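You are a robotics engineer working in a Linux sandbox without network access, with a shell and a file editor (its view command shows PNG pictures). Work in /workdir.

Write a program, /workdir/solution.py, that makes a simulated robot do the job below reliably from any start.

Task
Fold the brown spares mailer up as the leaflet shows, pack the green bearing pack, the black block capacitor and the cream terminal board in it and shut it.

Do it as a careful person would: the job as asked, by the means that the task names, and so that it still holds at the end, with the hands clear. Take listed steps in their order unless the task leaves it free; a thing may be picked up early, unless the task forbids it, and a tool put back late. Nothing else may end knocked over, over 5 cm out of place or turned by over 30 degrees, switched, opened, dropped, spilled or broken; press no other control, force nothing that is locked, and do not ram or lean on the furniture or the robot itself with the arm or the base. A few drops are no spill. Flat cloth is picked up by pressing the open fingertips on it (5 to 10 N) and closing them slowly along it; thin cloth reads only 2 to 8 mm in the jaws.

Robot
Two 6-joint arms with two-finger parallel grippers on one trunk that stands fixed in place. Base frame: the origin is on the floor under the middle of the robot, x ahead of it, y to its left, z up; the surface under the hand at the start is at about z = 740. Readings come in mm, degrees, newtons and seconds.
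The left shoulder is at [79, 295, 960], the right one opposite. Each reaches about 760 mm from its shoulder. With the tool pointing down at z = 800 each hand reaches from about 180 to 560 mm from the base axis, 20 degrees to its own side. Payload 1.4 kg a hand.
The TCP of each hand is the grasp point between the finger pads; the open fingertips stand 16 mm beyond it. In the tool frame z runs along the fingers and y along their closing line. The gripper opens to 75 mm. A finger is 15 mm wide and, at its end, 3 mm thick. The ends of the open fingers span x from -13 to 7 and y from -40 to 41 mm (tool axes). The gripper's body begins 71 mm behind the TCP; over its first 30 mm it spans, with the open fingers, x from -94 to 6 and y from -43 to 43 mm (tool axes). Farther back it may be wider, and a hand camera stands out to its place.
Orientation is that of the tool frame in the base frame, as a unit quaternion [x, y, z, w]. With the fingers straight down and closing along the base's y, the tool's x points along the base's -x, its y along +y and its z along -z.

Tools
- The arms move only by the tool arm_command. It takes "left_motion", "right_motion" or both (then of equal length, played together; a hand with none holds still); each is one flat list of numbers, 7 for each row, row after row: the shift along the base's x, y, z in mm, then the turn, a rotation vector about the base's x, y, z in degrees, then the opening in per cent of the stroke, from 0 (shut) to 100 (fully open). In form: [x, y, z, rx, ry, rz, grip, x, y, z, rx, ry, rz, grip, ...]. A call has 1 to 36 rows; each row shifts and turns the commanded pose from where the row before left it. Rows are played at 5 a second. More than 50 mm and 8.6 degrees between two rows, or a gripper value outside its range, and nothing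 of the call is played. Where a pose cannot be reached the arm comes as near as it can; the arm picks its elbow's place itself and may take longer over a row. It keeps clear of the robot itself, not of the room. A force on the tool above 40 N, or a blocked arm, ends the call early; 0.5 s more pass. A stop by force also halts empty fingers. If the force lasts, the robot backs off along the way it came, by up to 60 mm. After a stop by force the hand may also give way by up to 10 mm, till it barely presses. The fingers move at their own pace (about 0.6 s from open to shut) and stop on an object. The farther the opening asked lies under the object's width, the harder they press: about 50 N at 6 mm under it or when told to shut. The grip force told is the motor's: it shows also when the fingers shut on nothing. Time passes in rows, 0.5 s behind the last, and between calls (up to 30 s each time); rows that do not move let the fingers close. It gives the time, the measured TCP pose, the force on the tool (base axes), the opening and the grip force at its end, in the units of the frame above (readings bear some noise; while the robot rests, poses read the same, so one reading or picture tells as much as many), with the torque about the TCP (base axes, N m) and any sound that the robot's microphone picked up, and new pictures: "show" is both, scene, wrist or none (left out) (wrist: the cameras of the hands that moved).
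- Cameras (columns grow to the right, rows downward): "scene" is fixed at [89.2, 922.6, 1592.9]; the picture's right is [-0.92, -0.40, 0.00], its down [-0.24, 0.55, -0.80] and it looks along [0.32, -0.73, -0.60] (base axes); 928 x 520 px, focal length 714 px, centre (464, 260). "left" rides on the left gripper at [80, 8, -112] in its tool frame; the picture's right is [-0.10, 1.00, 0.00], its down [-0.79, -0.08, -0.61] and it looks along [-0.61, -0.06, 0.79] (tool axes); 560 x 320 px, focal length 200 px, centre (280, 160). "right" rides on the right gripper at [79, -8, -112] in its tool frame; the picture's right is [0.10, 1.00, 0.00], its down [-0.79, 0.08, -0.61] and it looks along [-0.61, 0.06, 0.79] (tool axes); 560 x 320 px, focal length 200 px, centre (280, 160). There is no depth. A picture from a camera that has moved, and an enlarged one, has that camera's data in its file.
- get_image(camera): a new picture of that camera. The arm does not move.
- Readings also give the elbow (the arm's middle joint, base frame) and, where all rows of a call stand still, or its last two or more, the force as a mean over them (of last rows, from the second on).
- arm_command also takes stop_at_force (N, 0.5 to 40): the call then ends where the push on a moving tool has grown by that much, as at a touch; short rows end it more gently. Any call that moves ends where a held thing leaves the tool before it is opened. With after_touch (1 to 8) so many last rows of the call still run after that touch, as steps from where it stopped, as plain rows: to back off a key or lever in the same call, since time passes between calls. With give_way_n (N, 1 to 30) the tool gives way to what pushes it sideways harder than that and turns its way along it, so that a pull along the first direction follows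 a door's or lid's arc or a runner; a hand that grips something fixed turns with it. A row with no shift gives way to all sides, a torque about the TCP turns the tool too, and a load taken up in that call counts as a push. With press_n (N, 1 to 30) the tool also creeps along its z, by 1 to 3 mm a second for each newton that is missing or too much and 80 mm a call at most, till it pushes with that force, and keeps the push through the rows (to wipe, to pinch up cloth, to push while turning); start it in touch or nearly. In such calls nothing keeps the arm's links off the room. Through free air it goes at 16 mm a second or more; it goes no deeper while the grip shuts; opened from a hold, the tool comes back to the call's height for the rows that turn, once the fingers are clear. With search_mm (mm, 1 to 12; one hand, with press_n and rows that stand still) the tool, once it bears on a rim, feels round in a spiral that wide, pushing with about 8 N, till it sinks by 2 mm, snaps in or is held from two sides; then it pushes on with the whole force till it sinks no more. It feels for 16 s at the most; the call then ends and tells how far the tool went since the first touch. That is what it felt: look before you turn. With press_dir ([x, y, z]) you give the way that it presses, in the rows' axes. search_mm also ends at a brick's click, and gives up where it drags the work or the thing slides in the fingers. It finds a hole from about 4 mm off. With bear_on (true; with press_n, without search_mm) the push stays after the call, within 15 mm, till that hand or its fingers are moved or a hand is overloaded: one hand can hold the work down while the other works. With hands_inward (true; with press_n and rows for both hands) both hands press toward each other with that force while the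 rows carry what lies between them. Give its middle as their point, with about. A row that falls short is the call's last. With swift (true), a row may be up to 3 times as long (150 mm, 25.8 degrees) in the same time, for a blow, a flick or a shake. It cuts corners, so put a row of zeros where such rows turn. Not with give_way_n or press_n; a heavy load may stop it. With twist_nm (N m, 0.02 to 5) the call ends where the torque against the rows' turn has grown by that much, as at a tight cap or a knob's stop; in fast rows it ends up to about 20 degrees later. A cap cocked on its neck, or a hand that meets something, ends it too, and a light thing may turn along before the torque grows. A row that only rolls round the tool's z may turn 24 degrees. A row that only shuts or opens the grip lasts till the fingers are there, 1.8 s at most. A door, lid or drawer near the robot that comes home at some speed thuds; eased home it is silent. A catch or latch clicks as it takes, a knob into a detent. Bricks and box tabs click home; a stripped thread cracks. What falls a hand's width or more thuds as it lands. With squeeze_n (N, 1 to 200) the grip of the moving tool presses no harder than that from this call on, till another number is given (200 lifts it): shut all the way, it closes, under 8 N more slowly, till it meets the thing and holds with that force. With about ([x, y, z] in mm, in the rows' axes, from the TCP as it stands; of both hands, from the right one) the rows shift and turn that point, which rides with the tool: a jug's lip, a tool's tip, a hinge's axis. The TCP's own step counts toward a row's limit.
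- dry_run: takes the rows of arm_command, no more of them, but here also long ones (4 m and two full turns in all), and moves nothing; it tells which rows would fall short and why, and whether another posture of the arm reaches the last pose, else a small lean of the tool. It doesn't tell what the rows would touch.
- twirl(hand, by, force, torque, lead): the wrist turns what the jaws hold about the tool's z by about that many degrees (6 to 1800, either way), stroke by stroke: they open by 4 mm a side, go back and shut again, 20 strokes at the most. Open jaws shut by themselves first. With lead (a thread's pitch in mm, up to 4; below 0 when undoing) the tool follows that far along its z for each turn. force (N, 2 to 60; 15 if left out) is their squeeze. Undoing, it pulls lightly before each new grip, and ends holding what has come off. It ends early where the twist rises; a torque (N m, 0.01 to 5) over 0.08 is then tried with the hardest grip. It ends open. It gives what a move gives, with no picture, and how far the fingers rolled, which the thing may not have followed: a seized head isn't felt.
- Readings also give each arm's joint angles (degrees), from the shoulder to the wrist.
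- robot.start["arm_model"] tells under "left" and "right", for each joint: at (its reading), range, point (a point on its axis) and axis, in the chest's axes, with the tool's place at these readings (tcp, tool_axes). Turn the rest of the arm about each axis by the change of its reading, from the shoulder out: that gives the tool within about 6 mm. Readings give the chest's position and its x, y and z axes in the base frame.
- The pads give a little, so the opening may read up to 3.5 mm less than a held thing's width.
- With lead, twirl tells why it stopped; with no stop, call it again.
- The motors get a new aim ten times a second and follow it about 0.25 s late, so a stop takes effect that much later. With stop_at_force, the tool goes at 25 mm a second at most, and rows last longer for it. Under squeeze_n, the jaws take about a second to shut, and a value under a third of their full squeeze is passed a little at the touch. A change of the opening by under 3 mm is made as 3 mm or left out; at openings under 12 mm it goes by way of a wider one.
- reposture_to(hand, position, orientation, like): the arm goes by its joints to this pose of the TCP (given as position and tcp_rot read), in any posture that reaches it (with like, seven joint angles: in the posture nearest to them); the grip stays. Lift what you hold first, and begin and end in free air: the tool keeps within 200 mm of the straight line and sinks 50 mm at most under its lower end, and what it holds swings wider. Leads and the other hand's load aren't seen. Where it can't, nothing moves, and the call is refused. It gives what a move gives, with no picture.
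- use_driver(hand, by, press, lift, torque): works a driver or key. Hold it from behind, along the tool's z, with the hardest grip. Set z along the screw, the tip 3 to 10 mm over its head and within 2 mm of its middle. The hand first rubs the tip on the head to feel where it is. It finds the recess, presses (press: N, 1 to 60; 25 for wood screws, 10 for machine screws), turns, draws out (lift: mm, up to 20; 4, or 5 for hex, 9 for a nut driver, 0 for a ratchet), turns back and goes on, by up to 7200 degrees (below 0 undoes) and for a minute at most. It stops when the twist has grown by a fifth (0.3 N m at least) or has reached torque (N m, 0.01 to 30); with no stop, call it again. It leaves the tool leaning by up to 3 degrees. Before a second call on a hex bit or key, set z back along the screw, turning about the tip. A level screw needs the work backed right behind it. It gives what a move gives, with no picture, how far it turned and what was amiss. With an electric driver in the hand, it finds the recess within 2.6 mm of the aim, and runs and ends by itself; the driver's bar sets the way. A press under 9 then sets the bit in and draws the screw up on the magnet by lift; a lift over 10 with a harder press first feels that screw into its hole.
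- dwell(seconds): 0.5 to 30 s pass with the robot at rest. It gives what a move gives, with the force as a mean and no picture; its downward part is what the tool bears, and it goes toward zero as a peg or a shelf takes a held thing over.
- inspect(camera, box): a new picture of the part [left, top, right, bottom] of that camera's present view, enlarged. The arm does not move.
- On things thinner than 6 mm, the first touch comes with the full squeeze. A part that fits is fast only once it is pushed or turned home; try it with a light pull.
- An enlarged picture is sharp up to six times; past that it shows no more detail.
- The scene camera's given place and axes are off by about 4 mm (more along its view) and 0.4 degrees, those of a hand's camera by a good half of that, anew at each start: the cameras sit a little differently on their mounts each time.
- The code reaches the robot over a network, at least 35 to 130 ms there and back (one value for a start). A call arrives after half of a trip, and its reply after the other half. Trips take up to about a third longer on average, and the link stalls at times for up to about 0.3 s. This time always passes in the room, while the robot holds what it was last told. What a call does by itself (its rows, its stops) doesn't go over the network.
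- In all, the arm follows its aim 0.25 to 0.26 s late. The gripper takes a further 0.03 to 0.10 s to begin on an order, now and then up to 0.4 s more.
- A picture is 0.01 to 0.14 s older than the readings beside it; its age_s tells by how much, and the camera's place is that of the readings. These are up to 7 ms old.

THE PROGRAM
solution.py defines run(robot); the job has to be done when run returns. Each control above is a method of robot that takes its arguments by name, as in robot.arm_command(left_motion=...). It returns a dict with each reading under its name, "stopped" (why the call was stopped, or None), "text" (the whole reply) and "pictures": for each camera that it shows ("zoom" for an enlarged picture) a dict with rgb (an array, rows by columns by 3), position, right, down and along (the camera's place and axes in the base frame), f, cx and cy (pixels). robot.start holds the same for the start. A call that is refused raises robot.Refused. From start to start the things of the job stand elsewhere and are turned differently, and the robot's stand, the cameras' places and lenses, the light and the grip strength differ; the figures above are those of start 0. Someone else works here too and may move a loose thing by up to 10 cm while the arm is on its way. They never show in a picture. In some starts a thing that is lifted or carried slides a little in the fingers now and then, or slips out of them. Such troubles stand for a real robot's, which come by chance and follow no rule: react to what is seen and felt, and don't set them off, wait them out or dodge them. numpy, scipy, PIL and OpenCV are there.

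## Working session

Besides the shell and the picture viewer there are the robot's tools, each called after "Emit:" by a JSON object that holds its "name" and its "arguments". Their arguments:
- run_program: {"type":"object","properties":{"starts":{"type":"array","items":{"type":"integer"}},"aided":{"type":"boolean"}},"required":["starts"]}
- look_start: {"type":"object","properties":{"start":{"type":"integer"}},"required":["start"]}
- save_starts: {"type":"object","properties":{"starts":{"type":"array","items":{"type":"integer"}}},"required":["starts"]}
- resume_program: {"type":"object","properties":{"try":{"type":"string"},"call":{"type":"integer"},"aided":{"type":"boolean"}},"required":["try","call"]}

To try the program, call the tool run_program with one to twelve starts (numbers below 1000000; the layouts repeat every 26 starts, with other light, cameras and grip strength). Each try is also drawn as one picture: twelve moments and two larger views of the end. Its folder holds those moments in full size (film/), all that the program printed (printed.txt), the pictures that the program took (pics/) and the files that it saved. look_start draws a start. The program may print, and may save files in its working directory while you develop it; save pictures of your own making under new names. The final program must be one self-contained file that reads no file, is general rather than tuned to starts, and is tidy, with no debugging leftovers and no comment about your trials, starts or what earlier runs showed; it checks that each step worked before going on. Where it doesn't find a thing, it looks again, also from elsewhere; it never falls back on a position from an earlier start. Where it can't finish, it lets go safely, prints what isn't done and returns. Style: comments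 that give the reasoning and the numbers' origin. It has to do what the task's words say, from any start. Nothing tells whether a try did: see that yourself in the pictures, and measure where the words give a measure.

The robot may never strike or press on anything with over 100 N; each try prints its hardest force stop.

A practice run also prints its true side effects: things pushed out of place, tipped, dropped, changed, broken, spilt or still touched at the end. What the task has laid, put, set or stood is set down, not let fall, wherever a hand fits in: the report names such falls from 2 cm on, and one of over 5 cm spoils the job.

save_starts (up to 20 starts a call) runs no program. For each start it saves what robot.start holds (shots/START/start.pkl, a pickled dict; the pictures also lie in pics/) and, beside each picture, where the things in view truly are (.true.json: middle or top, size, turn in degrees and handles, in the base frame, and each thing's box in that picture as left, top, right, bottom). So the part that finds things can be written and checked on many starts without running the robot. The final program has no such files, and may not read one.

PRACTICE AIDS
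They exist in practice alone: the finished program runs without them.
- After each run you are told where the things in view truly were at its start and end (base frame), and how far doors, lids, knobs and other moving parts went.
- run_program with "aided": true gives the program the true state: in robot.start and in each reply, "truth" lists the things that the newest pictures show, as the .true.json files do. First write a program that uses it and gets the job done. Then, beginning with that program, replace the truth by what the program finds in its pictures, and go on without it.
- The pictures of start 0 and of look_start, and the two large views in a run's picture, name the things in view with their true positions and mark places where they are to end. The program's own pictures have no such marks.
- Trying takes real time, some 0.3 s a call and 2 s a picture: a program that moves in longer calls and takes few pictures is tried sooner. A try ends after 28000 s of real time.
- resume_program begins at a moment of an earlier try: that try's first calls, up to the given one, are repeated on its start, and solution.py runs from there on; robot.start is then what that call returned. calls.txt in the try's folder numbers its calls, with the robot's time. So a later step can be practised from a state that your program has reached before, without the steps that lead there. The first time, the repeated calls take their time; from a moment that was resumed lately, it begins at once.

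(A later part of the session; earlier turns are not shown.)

View /workdir/runs/003_start0/pics/001_zoom.png

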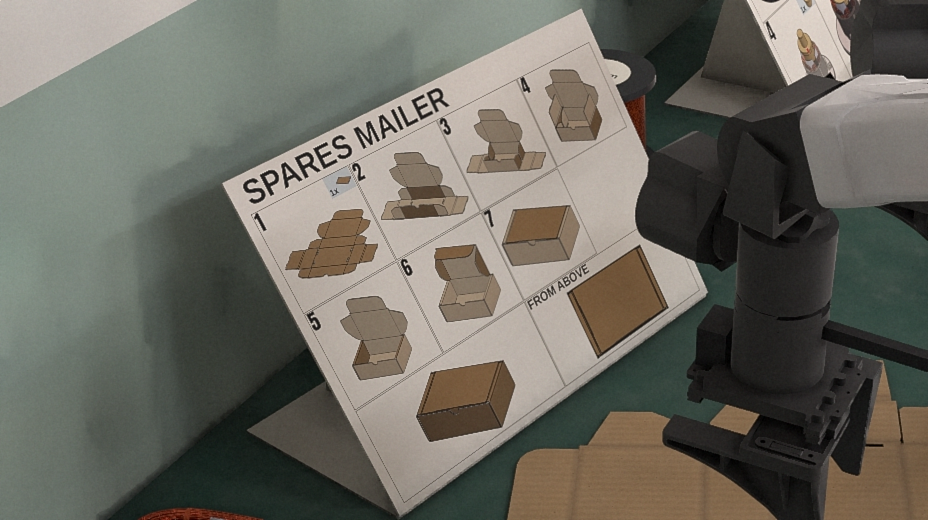

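View /workdir/runs/003_start0/pics/005_zoom.png

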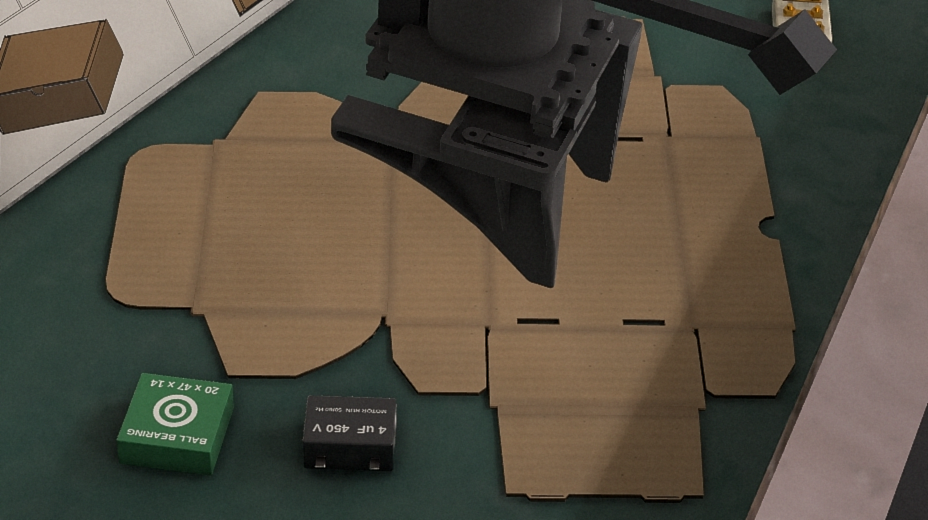

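View /workdir/tmp/sc0.png

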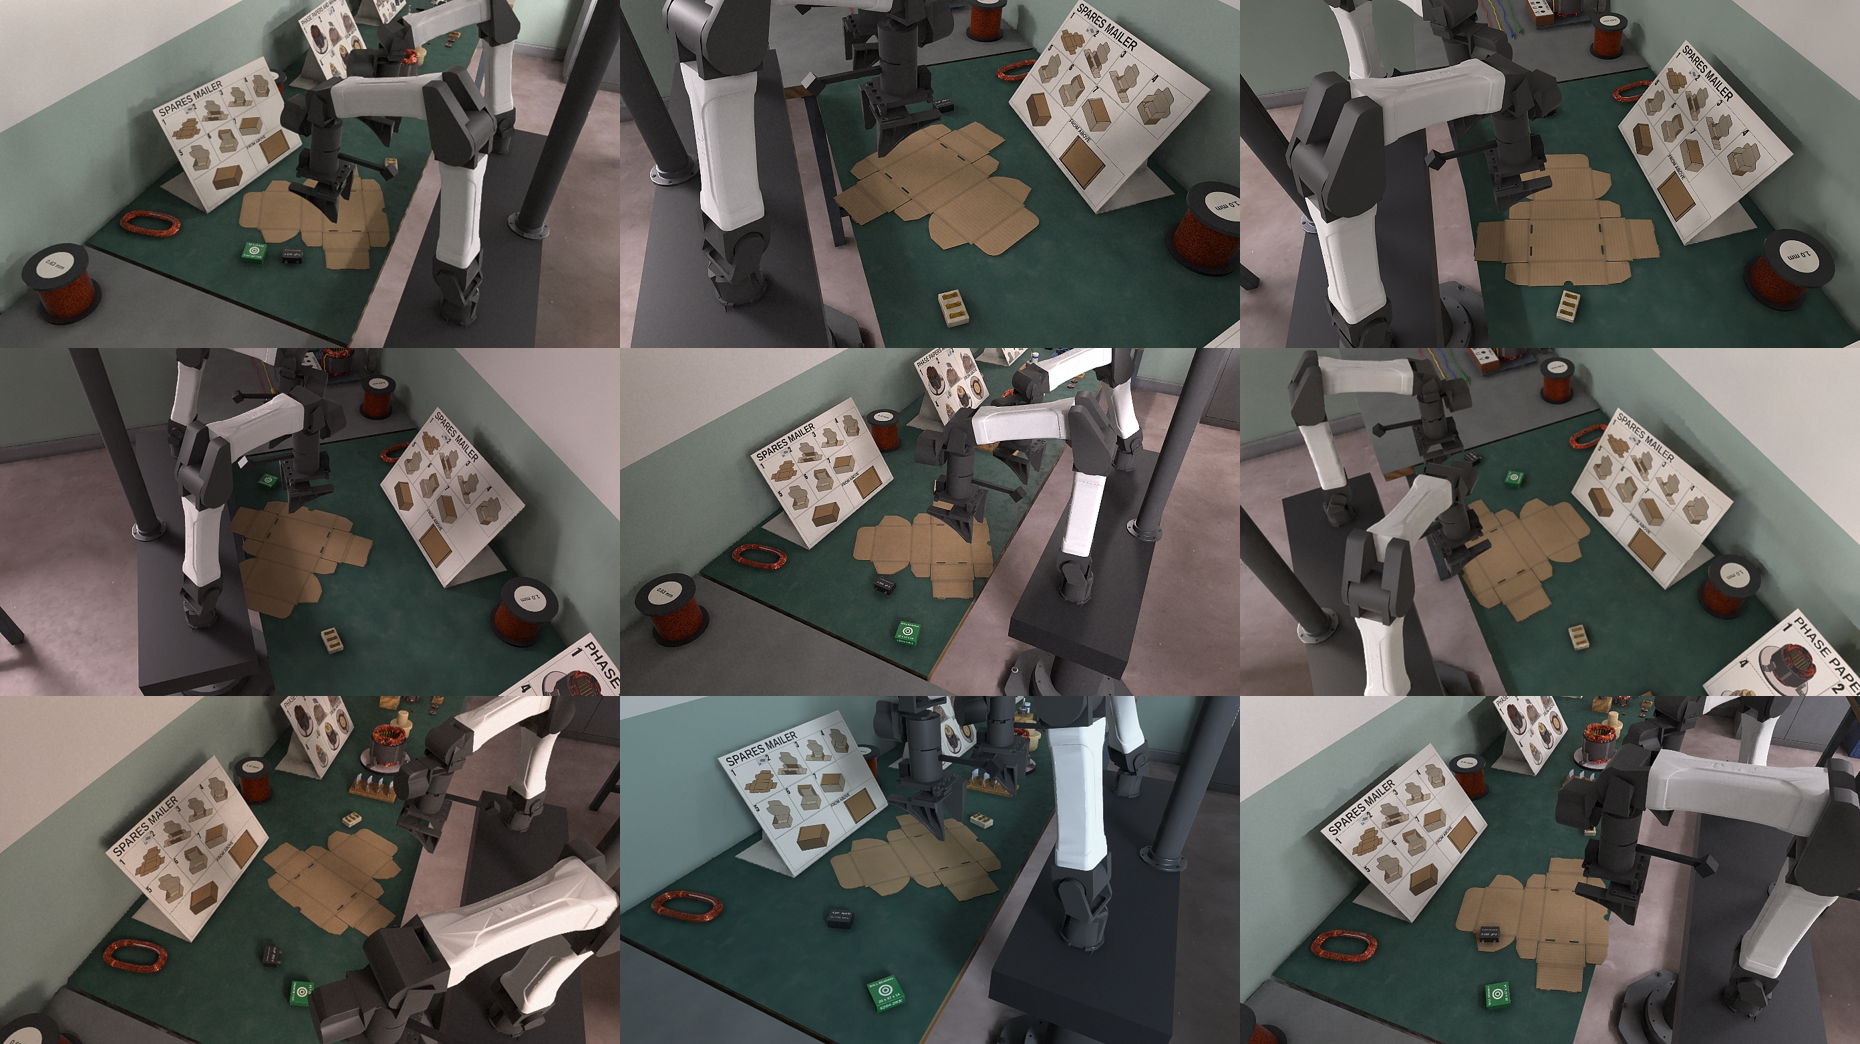

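View /workdir/tmp/sc9.png

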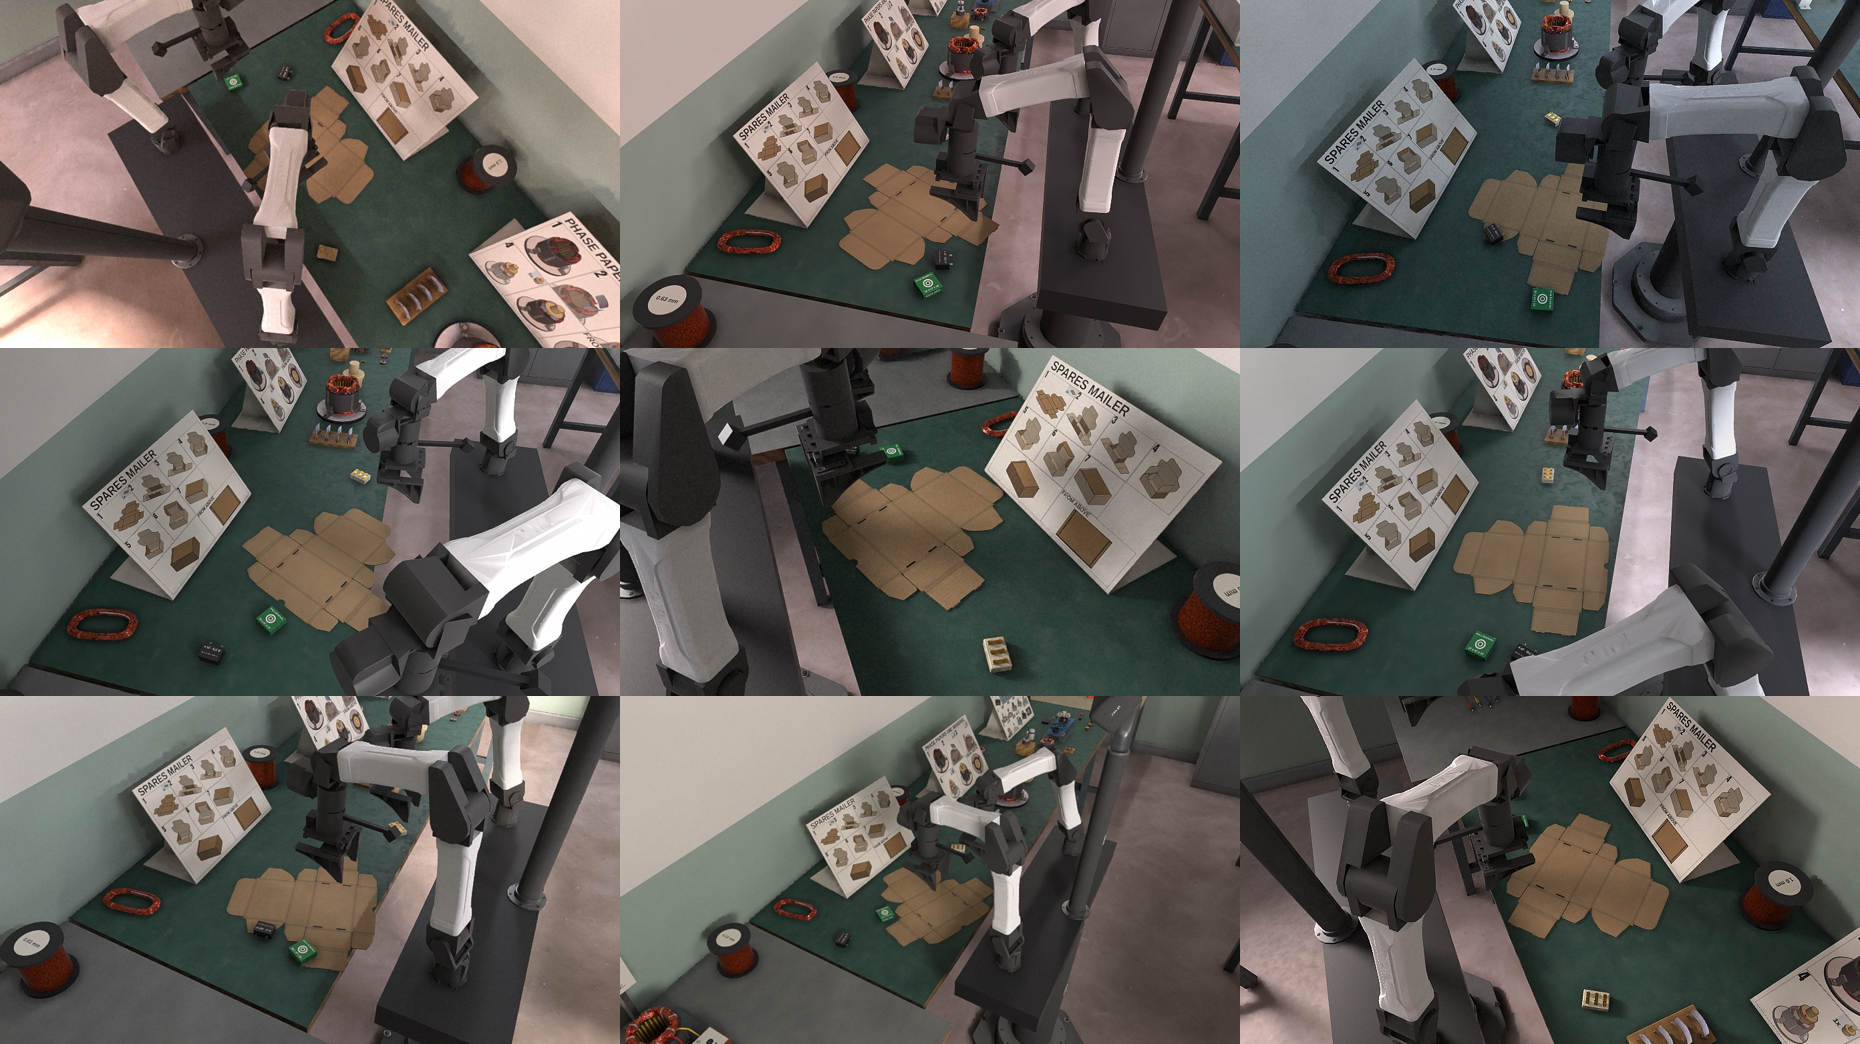

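View /workdir/tmp/sc18.png

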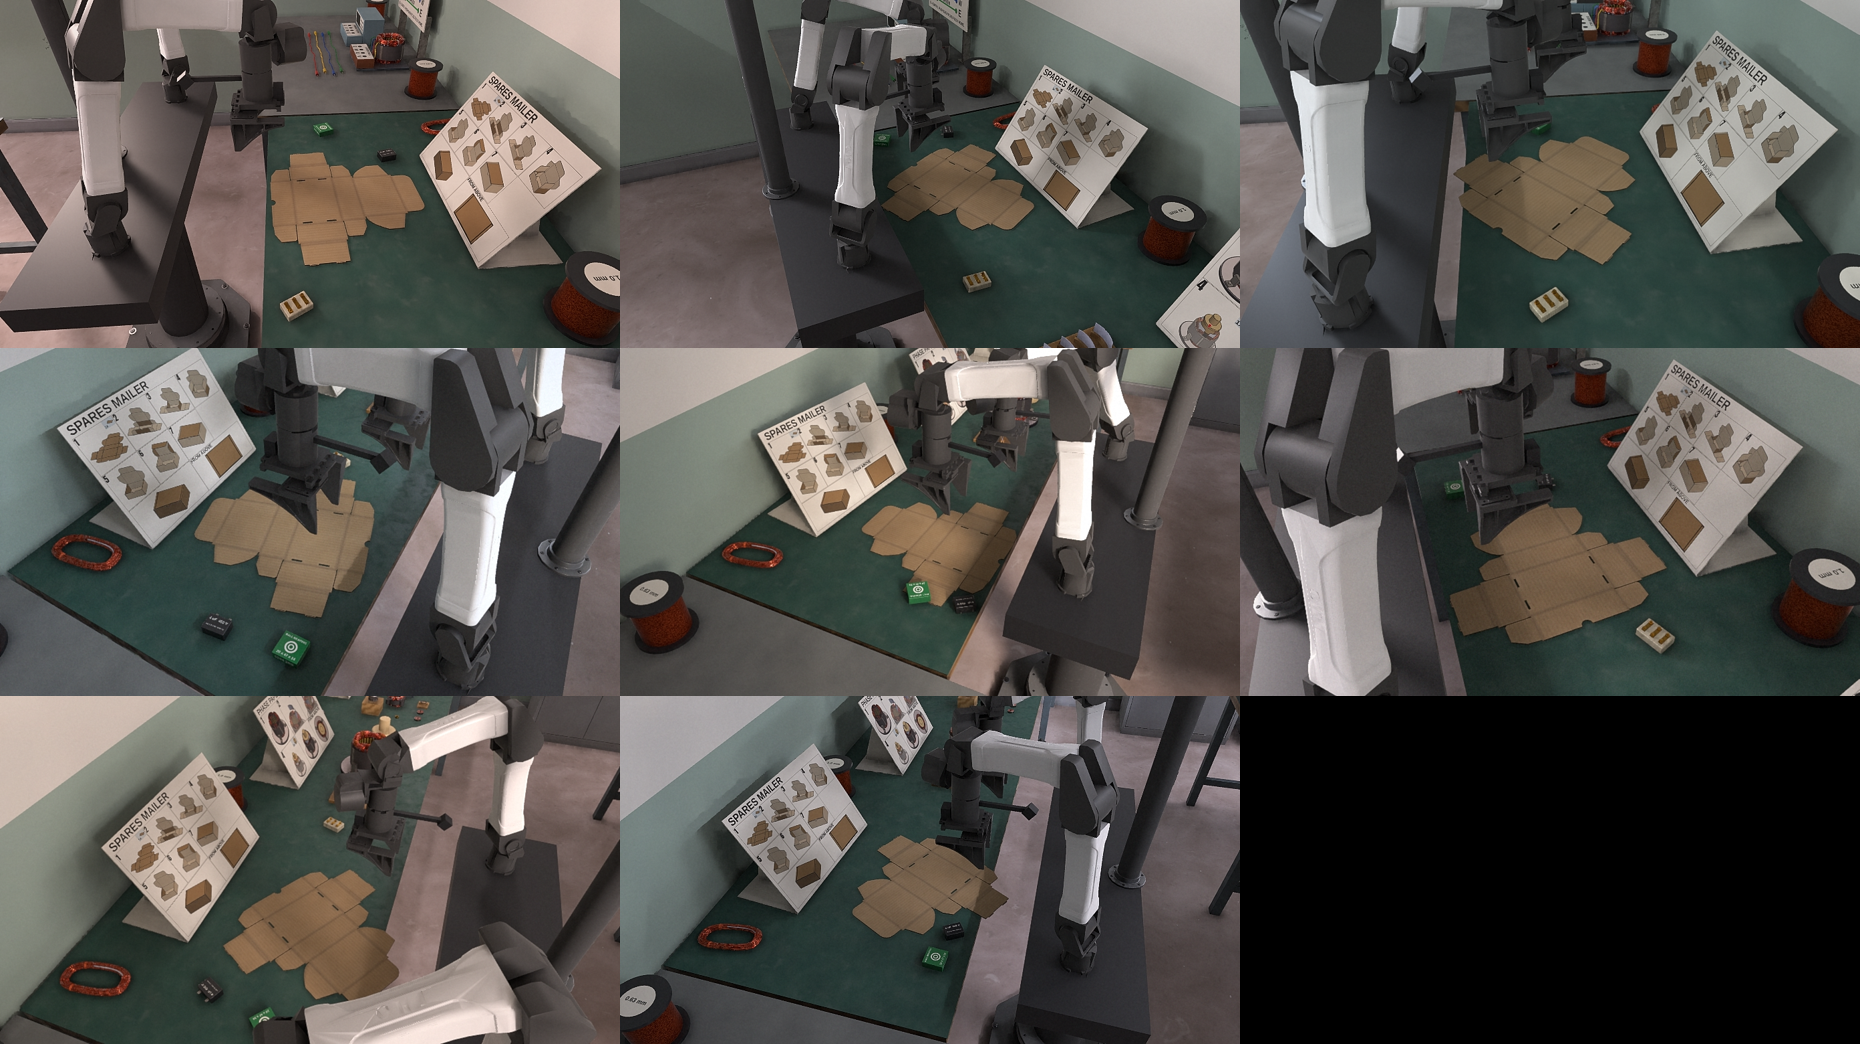

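```bash
cd /workdir; cat > solution.py <<'E'
def run(robot):
    for b in ([85,115,240,202],[165,85,320,172],[240,50,395,137],[125,185,280,272],[200,150,355,237],[190,215,345,302],[110,60,420,234]):
        r=robot.inspect(camera='scene',box=b)
    print(r['text'])
E
```

```text
(no output)
```

Emit:
{"name": "run_program", "arguments": {"starts": [21], "aided": true}}

```text
start 21: the program ran to its end; ended at 1 s after 7 calls; force stops 0; side effects: none; picture: runs/004_start21/film.png
truly, at the start (base frame, mm): brown spares mailer middle [417.0, 68.0, 742.0], turned -74.0 degrees; green bearing pack middle [324.0, 344.0, 749.0], turned -179.0 degrees; brown spares mailer inside top [421.0, 69.0, 743.0], turned -74.0 degrees; black block capacitor middle [467.0, 368.0, 750.0], turned -173.0 degrees; cream terminal board middle [501.0, -198.0, 751.0], turned -19.0 degrees; brown spares mailer right front ear middle [366.0, -61.0, 742.0], turned to -0.0 degrees (shut 90.0, open 0.0); brown spares mailer front wall middle [335.0, 45.0, 742.0], turned to -0.0 degrees (shut 90.0, open 0.0); brown spares mailer left inner wall middle [367.0, 243.0, 742.0], turned to -0.0 degrees (shut 90.0, open 0.0); brown spares mailer left wall top middle [376.0, 212.0, 742.0], turned to -0.0 degrees (shut 90.0, open 0.0); brown spares mailer left outer wall middle [385.0, 181.0, 742.0], turned to -0.0 degrees (shut 90.0, open 0.0); brown spares mailer left front ear middle [306.0, 151.0, 742.0], turned to -0.0 degrees (shut 90.0, open 0.0); brown spares mailer right outer wall middle [449.0, -45.0, 742.0], turned to -0.0 degrees (shut 90.0, open 0.0); brown spares mailer right wall top middle [458.0, -76.0, 742.0], turned to -0.0 degrees (shut 90.0, open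 0.0); brown spares mailer right inner wall middle [467.0, -106.0, 742.0], turned to -0.0 degrees (shut 90.0, open 0.0); brown spares mailer left back ear middle [468.0, 197.0, 742.0], turned to -0.0 degrees (shut 90.0, open 0.0); brown spares mailer right back ear middle [528.0, -14.0, 742.0], turned to -0.0 degrees (shut 90.0, open 0.0)
truly, at the end (base frame, mm): brown spares mailer middle [417.0, 68.0, 742.0], turned -74.0 degrees; green bearing pack middle [324.0, 344.0, 749.0], turned -179.0 degrees; brown spares mailer inside top [421.0, 69.0, 743.0], turned -74.0 degrees; black block capacitor middle [467.0, 368.0, 750.0], turned -173.0 degrees; cream terminal board middle [501.0, -198.0, 751.0], turned -19.0 degrees; brown spares mailer right front ear middle [366.0, -61.0, 742.0], turned to -0.0 degrees (shut 90.0, open 0.0); brown spares mailer front wall middle [335.0, 45.0, 742.0], turned to -0.0 degrees (shut 90.0, open 0.0); brown spares mailer left inner wall middle [367.0, 243.0, 742.0], turned to -0.0 degrees (shut 90.0, open 0.0); brown spares mailer left wall top middle [376.0, 212.0, 742.0], turned to -0.0 degrees (shut 90.0, open 0.0); brown spares mailer left outer wall middle [385.0, 181.0, 742.0], turned to -0.0 degrees (shut 90.0, open 0.0); brown spares mailer left front ear middle [306.0, 151.0, 742.0], turned to -0.0 degrees (shut 90.0, open 0.0); brown spares mailer right outer wall middle [449.0, -45.0, 742.0], turned to -0.0 degrees (shut 90.0, open 0.0); brown spares mailer right wall top middle [458.0, -76.0, 742.0], turned to -0.0 degrees (shut 90.0, open 0.0); brown spares mailer right inner wall middle [467.0, -106.0, 742.0], turned to -0.0 degrees (shut 90.0, open 0.0); brown spares mailer left back ear middle [468.0, 197.0,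 742.0], turned to -0.0 degrees (shut 90.0, open 0.0); brown spares mailer right back ear middle [528.0, -14.0, 742.0], turned to -0.0 degrees (shut 90.0, open 0.0)
truly, parts that move: brown spares mailer right front ear turns from 90 (shut) to 0 (open) degrees: -0 at the start, -0 to -0 on the way, -0 at the end; brown spares mailer front wall turns from 90 (shut) to 0 (open) degrees: -0 at the start, -0 to -0 on the way, -0 at the end; brown spares mailer left inner wall turns from 90 (shut) to 0 (open) degrees: -0 at the start, -0 to -0 on the way, -0 at the end; brown spares mailer left wall top turns from 90 (shut) to 0 (open) degrees: -0 at the start, -0 to -0 on the way, -0 at the end; brown spares mailer left outer wall turns from 90 (shut) to 0 (open) degrees: -0 at the start, -0 to -0 on the way, -0 at the end; brown spares mailer left front ear turns from 90 (shut) to 0 (open) degrees: -0 at the start, -0 to -0 on the way, -0 at the end; brown spares mailer right outer wall turns from 90 (shut) to 0 (open) degrees: -0 at the start, -0 to -0 on the way, -0 at the end; brown spares mailer right wall top turns from 90 (shut) to 0 (open) degrees: -0 at the start, -0 to -0 on the way, -0 at the end
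2.99 times; it has an f, cx and cy of its own
```

```bash
cd /workdir; python3 -c "
from PIL import Image
W=Image.new('RGB',(2*928,3*520))
for i in range(6):
    W.paste(Image.open(f'runs/004_start21/pics/00{i+1}_zoom.png'),((i%2)*928,(i//2)*520))
W.save('tmp/leaf.png')"
```

```text
(no output)
```

View /workdir/tmp/leaf.png

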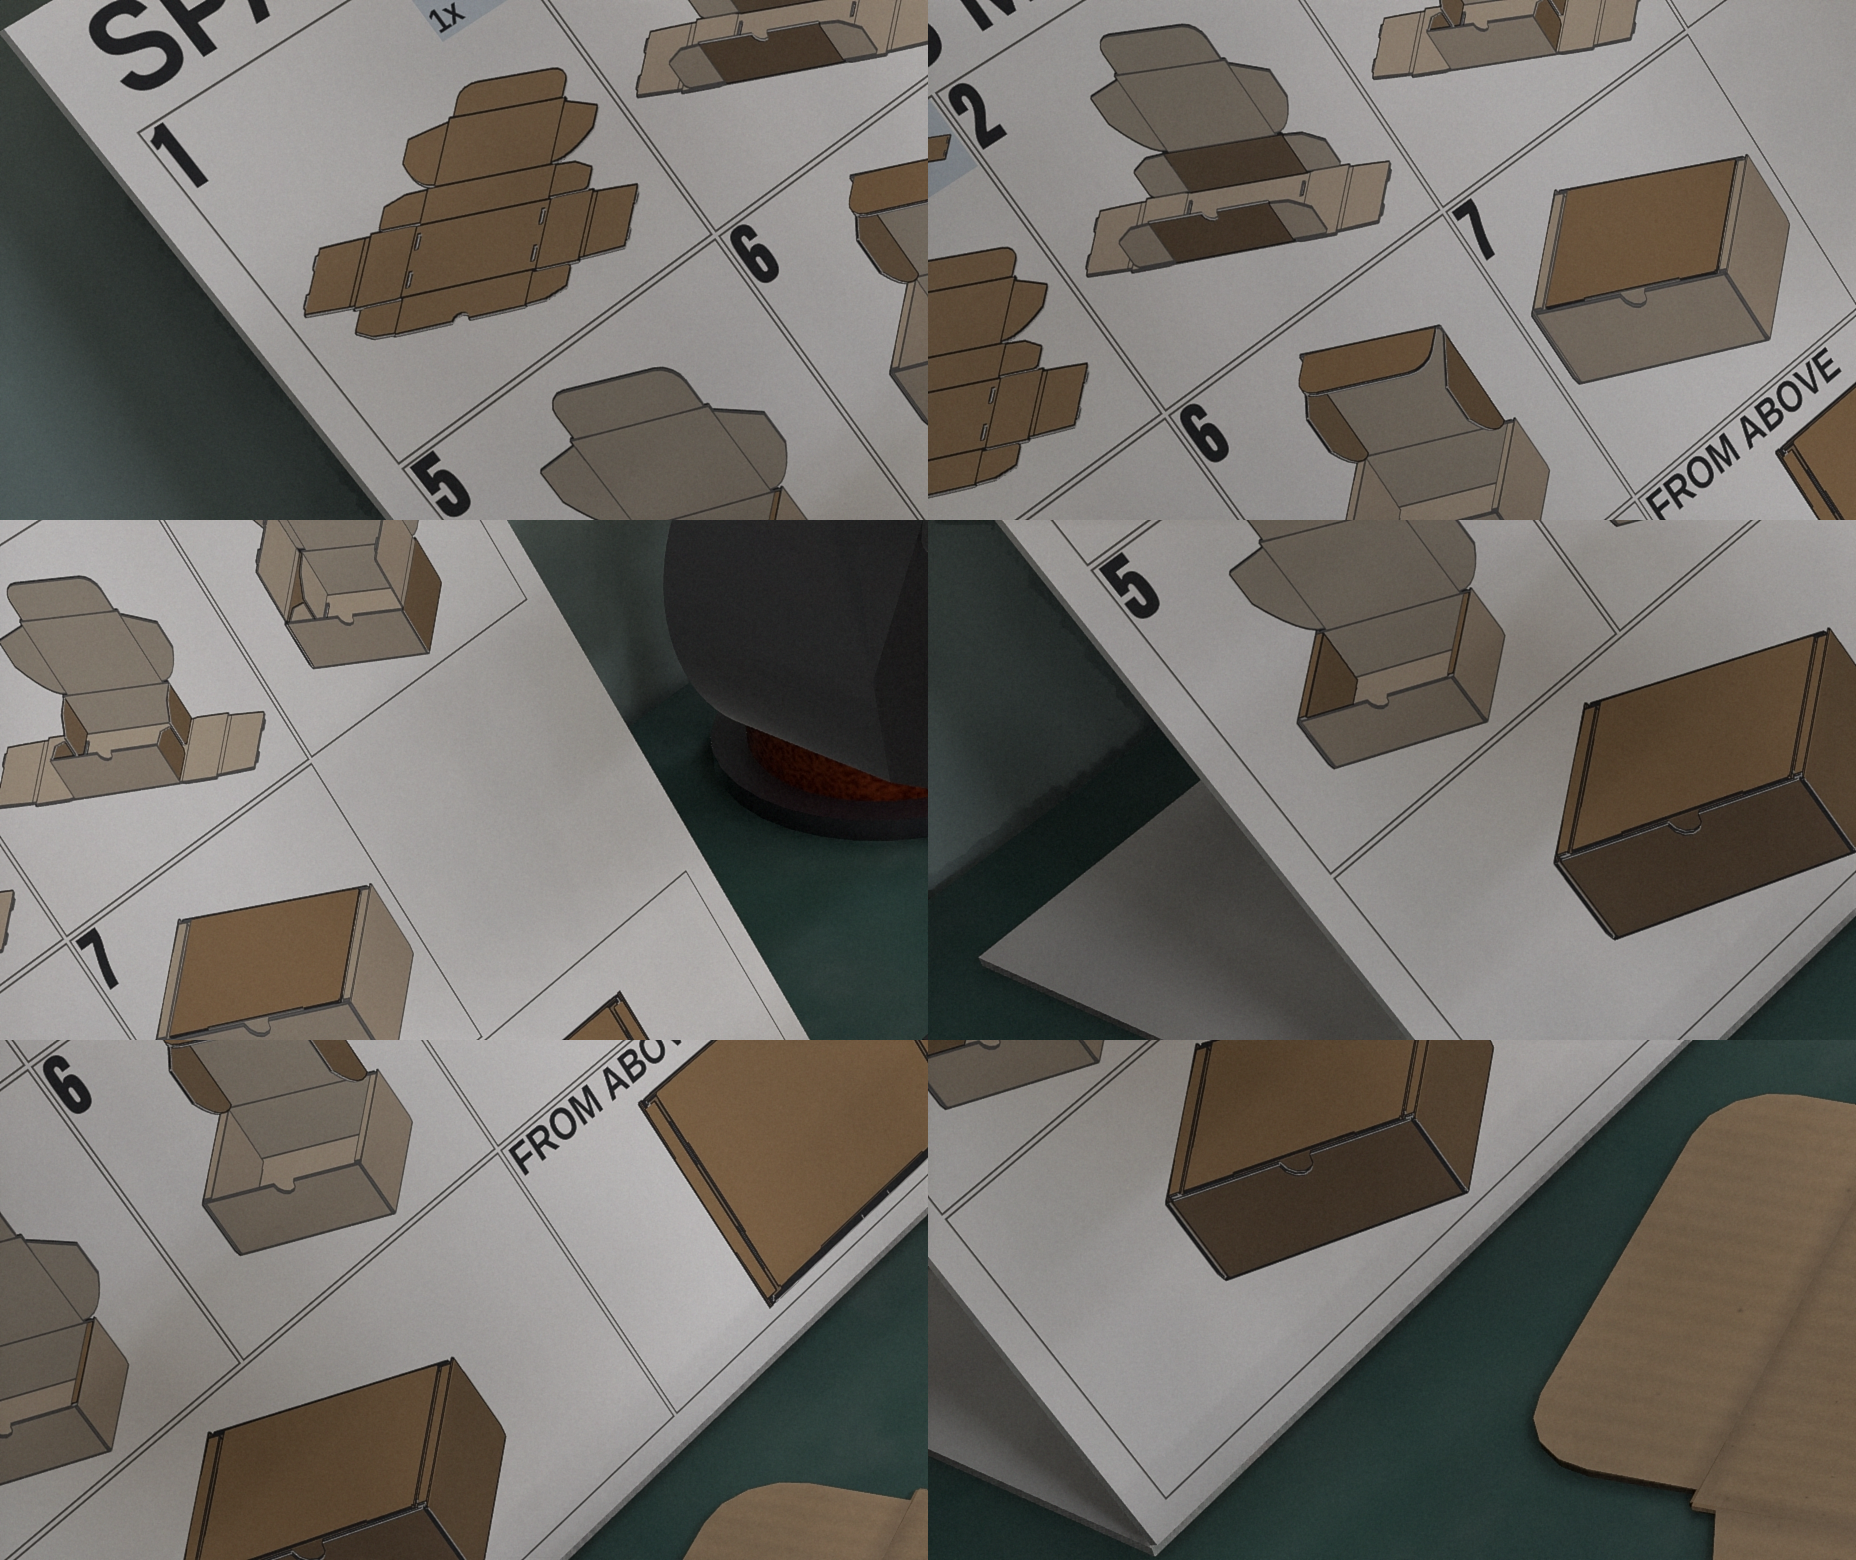

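```bash
cd /workdir; cat > tmp/geo.py <<'E'
import json,pickle,numpy as np
from collections import defaultdict
A=defaultdict(lambda: defaultdict(list))
poses={}
for s in range(26):
    T={}
    for c in ['scene','left','right']:
        for t in json.load(open(f'shots/{s}/pics/000_{c}.true.json'))['things']:
            T[t['name']]=t
    m=T['brown spares mailer']
    c=np.array(m['centre']); a=np.radians(m['yaw'])
    R=np.array([[np.cos(a),-np.sin(a),0],[np.sin(a),np.cos(a),0],[0,0,1]])
    for n,t in T.items():
        if 'mailer ' in n:
            for k in ('centre','pivot','top'):
                if k in t: A[n][k].append(R.T@(np.array(t[k])-c))
            if 'handles' in t: A[n]['handle'].append(R.T@(np.array(t['handles'][0])-c))
            if 'axis' in t: A[n]['axis'].append(R.T@np.array(t['axis'])); A[n]['so'].append(t['shut_open'])
for n,d in sorted(A.items()):
    print(n[20:],{k:(np.round(np.mean(v,0),1).tolist(),len(v)) for k,v in d.items()})
E
python3 tmp/geo.py; python3 -c "import mujoco" ; python3 -c "import scipy,cv2,numpy;print(scipy.__version__,cv2.__version__,numpy.__version__)"; python3 -c "import matplotlib"; which gcc g++ cc
```

```text
back wall {'centre': ([0.1, 85.8, 0.0], 20), 'pivot': ([0.0, 56.5, -0.0], 20), 'axis': ([1.0, -0.0, 0.0], 20), 'so': ([90.0, 0.0], 20)}
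front wall {'centre': ([-0.1, -85.1, 0.1], 24), 'pivot': ([-0.0, -56.3, 0.0], 24), 'axis': ([-1.0, 0.0, 0.0], 24), 'so': ([90.0, 0.0], 24)}
inside {'top': ([-0.1, 4.0, 1.2], 26)}
left back ear {'centre': ([-109.7, 84.5, 0.0], 18), 'pivot': ([-84.8, 86.6, -0.1], 18), 'handle': ([-129.2, 80.6, 0.1], 18), 'axis': ([0.0, 1.0, 0.0], 18), 'so': ([90.0, 0.0], 18)}
left front ear {'centre': ([-110.1, -84.0, 0.0], 22), 'pivot': ([-85.1, -86.0, 0.0], 22), 'handle': ([-129.6, -80.1, 0.0], 22), 'axis': ([0.0, 1.0, 0.0], 22), 'so': ([90.0, 0.0], 22)}
left inner wall {'centre': ([-181.6, 0.5, -0.1], 18), 'pivot': ([-153.2, 0.4, 0.1], 18), 'handle': ([-202.5, 0.5, -0.1], 18), 'axis': ([0.0, 1.0, 0.0], 18), 'so': ([90.0, 0.0], 18)}
left lid wing {'centre': ([-97.9, 170.4, 0.0], 14), 'pivot': ([-76.9, 167.8, 0.0], 14), 'handle': ([-117.8, 182.3, 0.0], 14), 'axis': ([0.0, 1.0, 0.0], 14), 'so': ([90.0, 0.0], 14)}
left outer wall {'centre': ([-117.5, 0.2, 0.0], 22), 'pivot': ([-88.4, 0.2, 0.0], 22), 'axis': ([0.0, 1.0, 0.0], 22), 'so': ([90.0, 0.0], 22)}
left wall top {'centre': ([-150.0, 0.3, 0.1], 20), 'pivot': ([-146.3, 0.4, 0.1], 20), 'axis': ([0.0, 1.0, 0.0], 20), 'so': ([90.0, 0.0], 20)}
lid {'centre': ([0.3, 169.4, 0.0], 13), 'pivot': ([0.1, 114.5, 0.0], 13), 'axis': ([1.0, -0.0, 0.0], 13), 'so': ([90.0, 0.0], 13)}
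right back ear {'centre': ([109.9, 84.0, -0.1], 14), 'pivot': ([84.9, 86.2, -0.1], 14), 'handle': ([129.5, 80.2, -0.1], 14), 'axis': ([-0.0, -1.0, 0.0], 14), 'so': ([90.0, 0.0], 14)}
right front ear {'centre': ([109.7, -84.2, 0.1], 24), 'pivot': ([84.7, -86.3, 0.1], 24), 'handle': ([129.3, -80.3, 0.1], 24), 'axis': ([-0.0, -1.0, 0.0], 24), 'so': ([90.0, 0.0], 24)}
right inner wall {'centre': ([181.7, -0.0, 0.1], 18), 'pivot': ([153.0, -0.1, 0.1], 18), 'handle': ([202.4, -0.1, 0.1], 18), 'axis': ([-0.0, -1.0, 0.0], 18), 'so': ([90.0, 0.0], 18)}
right lid wing {'centre': ([98.2, 170.2, 0.0], 10), 'pivot': ([76.9, 168.0, 0.0], 10), 'handle': ([118.0, 182.2, 0.0], 10), 'axis': ([-0.0, -1.0, 0.0], 10), 'so': ([90.0, 0.0], 10)}
right outer wall {'centre': ([117.4, 0.1, 0.0], 22), 'pivot': ([88.4, 0.1, 0.0], 22), 'axis': ([-0.0, -1.0, 0.0], 22), 'so': ([90.0, 0.0], 22)}
right wall top {'centre': ([149.9, 0.0, 0.1], 19), 'pivot': ([146.3, -0.0, 0.1], 19), 'axis': ([-0.0, -1.0, 0.0], 19), 'so': ([90.0, 0.0], 19)}
tuck flap {'centre': ([0.5, 249.8, 0.0], 8), 'pivot': ([0.5, 223.9, 0.0], 8), 'handle': ([0.6, 267.2, -0.9], 8), 'axis': ([1.0, -0.0, 0.0], 8), 'so': ([90.0, 0.0], 8)}
1.16.1 4.12.0 2.3.5Traceback (most recent call last):
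  File "<string>", line 1, in <module>
    import matplotlib
ModuleNotFoundError: No module named 'matplotlib'
which: no gcc in (/usr/local/sbin:/usr/local/bin:/usr/sbin:/usr/bin:/sbin:/bin)
which: no g++ in (/usr/local/sbin:/usr/local/bin:/usr/sbin:/usr/bin:/sbin:/bin)
which: no cc in (/usr/local/sbin:/usr/local/bin:/usr/sbin:/usr/bin:/sbin:/bin)
```

```bash
cd /workdir
cat > solution.py <<'E'
import numpy as np, time, os, pickle
from scipy.spatial.transform import Rotation as Rot
def run(robot):
    print(os.getcwd(), os.listdir('.'))
    s=robot.start
    def pr(r,tag):
        print(tag,r['t'],r['stopped'],r['left_position'],np.round(Rot.from_quat(r['left_tcp_rot']).as_rotvec(degrees=True),1),r['left_wrist_force'],r['left_joint angles'],r['left_finger_gap'],'| R',r['right_position'],round(time.time()-t0,1))
    t0=time.time()
    pr(s,'start')
    r=robot.arm_command(left_motion=[0,0,10,0,0,0,100]*5,right_motion=[-10,-45,10,0,0,0,100]*5); pr(r,'up50')
    print(r['text'])
    for i in range(2):
        r=robot.arm_command(left_motion=[0,0,0,0,0,0,100]*2); pr(r,'zero')
    r=robot.dwell(seconds=3); pr(r,'dwell')
    # tiles
    P=s['pictures']['scene']
    for x0 in (300,400,500):
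        for y0 in (110,175,240,305):
            robot.inspect(camera='scene',box=[x0+70,y0+40,x0+70+154,y0+40+86])
    pr(robot.dwell(seconds=.5),'tiles')
    for i in range(6):
        r=robot.arm_command(left_motion=[2,0,0,0,0,0,100]); pr(r,'+2x')
    for i in range(6):
        r=robot.arm_command(left_motion=[-2,0,0,0,0,0,100]); pr(r,'-2x')
    for i in range(4):
        r=robot.arm_command(left_motion=[0,0,-3,0,0,0,100]); pr(r,'-3z')
    for i in range(4):
        r=robot.arm_command(left_motion=[0,0,3,0,0,0,100]); pr(r,'+3z')
    r=robot.arm_command(left_motion=[0,-5,0,0,0,0,100]*36); pr(r,'-180y')
    r=robot.arm_command(left_motion=[0,0,-10,0,0,0,0]*18); pr(r,'-180z')
    r=robot.arm_command(left_motion=[0,0,-10,0,0,0,0]*3); pr(r,'-30z')
    print(robot.dry_run(left_motion=[300,0,0,0,0,0,0])['text'])
E
```

```text
(no output)
```

Emit:
{"name": "run_program", "arguments": {"starts": [18], "aided": true}}

```text
start 18: the program ran to its end; ended at 40 s after 41 calls; force stops 0; side effects: none; picture: runs/005_start18/film.png
truly, at the start (base frame, mm): brown spares mailer middle [469.0, -72.0, 741.0], turned -87.0 degrees; green bearing pack middle [523.0, 262.0, 749.0], turned -70.0 degrees; brown spares mailer inside top [473.0, -72.0, 743.0], turned -87.0 degrees; black block capacitor middle [696.0, 104.0, 750.0], turned 13.0 degrees; cream terminal board middle [407.0, -386.0, 751.0], turned -152.0 degrees; brown spares mailer right front ear middle [391.0, -186.0, 741.0], turned to -0.0 degrees (shut 90.0, open 0.0); brown spares mailer front wall middle [384.0, -76.0, 741.0], turned to 0.0 degrees (shut 90.0, open 0.0); brown spares mailer right outer wall middle [475.0, -189.0, 741.0], turned to -0.0 degrees (shut 90.0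, open 0.0); brown spares mailer left front ear middle [380.0, 33.0, 741.0], turned to -0.0 degrees (shut 90.0, open 0.0); brown spares mailer right wall top middle [477.0, -222.0, 741.0], turned to 0.0 degrees (shut 90.0, open 0.0); brown spares mailer right inner wall middle [478.0, -254.0, 741.0], turned to 0.0 degrees (shut 90.0, open 0.0); brown spares mailer left outer wall middle [463.0, 45.0, 741.0], turned to -0.0 degrees (shut 90.0, open 0.0); brown spares mailer right back ear middle [559.0, -178.0, 741.0], turned to 0.0 degrees (shut 90.0, open 0.0); brown spares mailer back wall middle [555.0, -68.0, 741.0], turned to -0.0 degrees (shut 90.0, open 0.0); brown spares mailer left wall top middle [462.0, 78.0, 741.0], turned to 0.0 degrees (shut 90.0, open 0.0); brown spares mailer left inner wall middle [460.0, 109.0, 741.0], turned to 0.0 degrees (shut 90.0, open 0.0)
truly, at the end (base frame, mm): brown spares mailer middle [469.0, -72.0, 741.0], turned -87.0 degrees; green bearing pack middle [523.0, 262.0, 749.0], turned -70.0 degrees; brown spares mailer inside top [473.0, -72.0, 743.0], turned -87.0 degrees; black block capacitor middle [696.0, 104.0, 750.0], turned 13.0 degrees; cream terminal board middle [407.0, -386.0, 751.0], turned -152.0 degrees; brown spares mailer left inner wall middle [460.0, 109.0, 741.0], turned to 0.0 degrees (shut 90.0, open 0.0); brown spares mailer left front ear middle [380.0, 33.0, 741.0], turned to -0.0 degrees (shut 90.0, open 0.0); brown spares mailer left wall top middle [462.0, 78.0, 741.0], turned to 0.0 degrees (shut 90.0, open 0.0); brown spares mailer right front ear middle [391.0, -186.0, 741.0], turned to -0.0 degrees (shut 90.0, open 0.0); brown spares mailer left outer wall middle [463.0, 45.0, 741.0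], turned to -0.0 degrees (shut 90.0, open 0.0); brown spares mailer front wall middle [384.0, -76.0, 741.0], turned to 0.0 degrees (shut 90.0, open 0.0); brown spares mailer right wall top middle [477.0, -222.0, 741.0], turned to 0.0 degrees (shut 90.0, open 0.0); brown spares mailer right outer wall middle [475.0, -189.0, 741.0], turned to -0.0 degrees (shut 90.0, open 0.0); brown spares mailer right inner wall middle [478.0, -254.0, 741.0], turned to 0.0 degrees (shut 90.0, open 0.0); brown spares mailer left back ear middle [548.0, 42.0, 741.0], turned to 0.0 degrees (shut 90.0, open 0.0); brown spares mailer right back ear middle [559.0, -178.0, 741.0], turned to 0.0 degrees (shut 90.0, open 0.0)
truly, parts that move: brown spares mailer right front ear turns from 90 (shut) to 0 (open) degrees: -0 at the start, -0 to -0 on the way, -0 at the end; brown spares mailer front wall turns from 90 (shut) to 0 (open) degrees: 0 at the start, 0 to 0 on the way, 0 at the end; brown spares mailer right outer wall turns from 90 (shut) to 0 (open) degrees: -0 at the start, -0 to -0 on the way, -0 at the end; brown spares mailer left front ear turns from 90 (shut) to 0 (open) degrees: -0 at the start, -0 to -0 on the way, -0 at the end; brown spares mailer right wall top turns from 90 (shut) to 0 (open) degrees: 0 at the start, 0 to 0 on the way, 0 at the end; brown spares mailer right inner wall turns from 90 (shut) to 0 (open) degrees: 0 at the start, 0 to 0 on the way, 0 at the end; brown spares mailer left outer wall turns from 90 (shut) to 0 (open) degrees: -0 at the start, -0 to -0 on the way, -0 at the end; brown spares mailer right back ear turns from 90 (shut) to 0 (open) degrees: 0 at the start, 0 to 0 on the way, 0 at the end
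87.5, 90.7, -28.1] 74.9 | R [286.8, -225.2, 1012.8] 31.3
-2x 17.8 None [284.2, 448.2, 1032.6] [ -0.7 179.8   1.4] [5.3, 2.5, 3.3] [-28.6, 8.1, 0.0, 83.9, 87.5, 90.7, -28.1] 74.9 | R [286.8, -225.2, 1012.8] 32.2
-2x 18.7 None [283.5, 447.9, 1031.7] [   0.7 -180.    -1.3] [5.8, 2.6, 2.9] [-28.6, 8.1, 0.0, 84.1, 87.5, 90.7, -28.1] 74.9 | R [286.7, -225.2, 1012.8] 33.6
-2x 19.5 None [281.3, 447.3, 1031.0] [   0.9 -179.8   -1.1] [7.2, 1.2, 3.0] [-28.7, 7.8, 0.0, 84.7, 87.4, 90.7, -28.1] 74.9 | R [286.7, -225.2, 1012.7] 34.5
-3z 20.3 None [279.2, 446.3, 1028.8] [   0.9 -179.3   -0.5] [6.2, 2.6, 4.7] [-28.8, 7.7, 0.0, 85.3, 87.4, 90.7, -28.1] 74.9 | R [286.7, -225.2, 1012.7] 35.4
-3z 21.1 None [276.9, 445.1, 1026.3] [   0.9 -178.9   -0.4] [5.9, 2.0, 3.6] [-28.8, 7.4, 0.0, 86.3, 87.1, 90.7, -28.1] 74.9 | R [286.6, -225.2, 1012.7] 36.4
-3z 22.0 None [276.8, 445.1, 1023.7] [   1.1 -178.9   -0.4] [6.2, 1.9, 3.5] [-28.8, 7.3, 0.0, 87.1, 86.5, 90.7, -28.1] 74.9 | R [286.6, -225.2, 1012.7] 37.3
-3z 22.8 None [277.0, 445.8, 1021.3] [   1.3 -179.    -0.4] [6.1, 1.5, 3.1] [-28.9, 7.2, 0.0, 87.7, 85.9, 90.7, -28.1] 74.9 | R [286.6, -225.2, 1012.7] 38.3
+3z 23.6 None [277.3, 446.0, 1021.1] [   1.3 -179.1   -0.5] [4.5, 1.0, 1.1] [-28.9, 7.2, 0.0, 87.7, 85.7, 90.7, -28.1] 74.9 | R [286.5, -225.2, 1012.7] 39.2
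+3z 24.4 None [277.1, 446.0, 1021.2] [   1.3 -179.1   -0.5] [0.7, -1.1, -1.8] [-28.9, 7.2, 0.0, 87.7, 85.8, 90.7, -28.1] 74.9 | R [286.5, -225.3, 1012.6] 40.7
+3z 25.2 None [277.0, 445.8, 1023.6] [   1.3 -179.1   -0.5] [-1.0, -1.6, -4.1] [-28.9, 7.2, 0.0, 87.1, 86.3, 90.7, -28.1] 74.9 | R [286.5, -225.3, 1012.6] 41.6
+3z 26.1 None [276.4, 445.8, 1026.3] [   1.3 -179.    -0.5] [-2.2, -2.3, -2.7] [-28.9, 7.2, 0.0, 86.5, 87.0, 90.7, -28.1] 74.9 | R [286.4, -225.0, 1012.5] 42.6
-180y 33.9 None [277.4, 266.4, 1032.6] [  0.  179.8   0. ] [0.2, 1.5, 0.8] [7.3, -0.9, 0.0, 93.4, 87.3, 90.0, 7.3] 74.9 | R [286.1, -225.0, 1012.4] 50.1
-180z 38.1 None [275.3, 265.1, 859.9] [   0.7 -180.    -0.5] [0.3, -0.1, 1.8] [7.7, 4.7, 0.0, 128.2, 47.1, 90.3, 8.3] 0.0 | R [286.0, -225.1, 1012.3] 54.8
-30z 39.3 None [276.5, 264.5, 828.7] [   0.7 -179.9   -0.5] [0.4, -0.5, 2.1] [7.8, 9.1, 0.0, 131.6, 39.4, 90.3, 8.4] 0.0 | R [286.0, -225.1, 1012.3] 56.1
left hand would fall short: row 1 (row 1: joint 4 at its end (1 is at the shoulder); short by 33.0 mm and 0.0 degrees; no clear posture reaches the last pose from here; it does with the tool turned by [11.0, -10.0, 0.0] degrees about the base axes)
```

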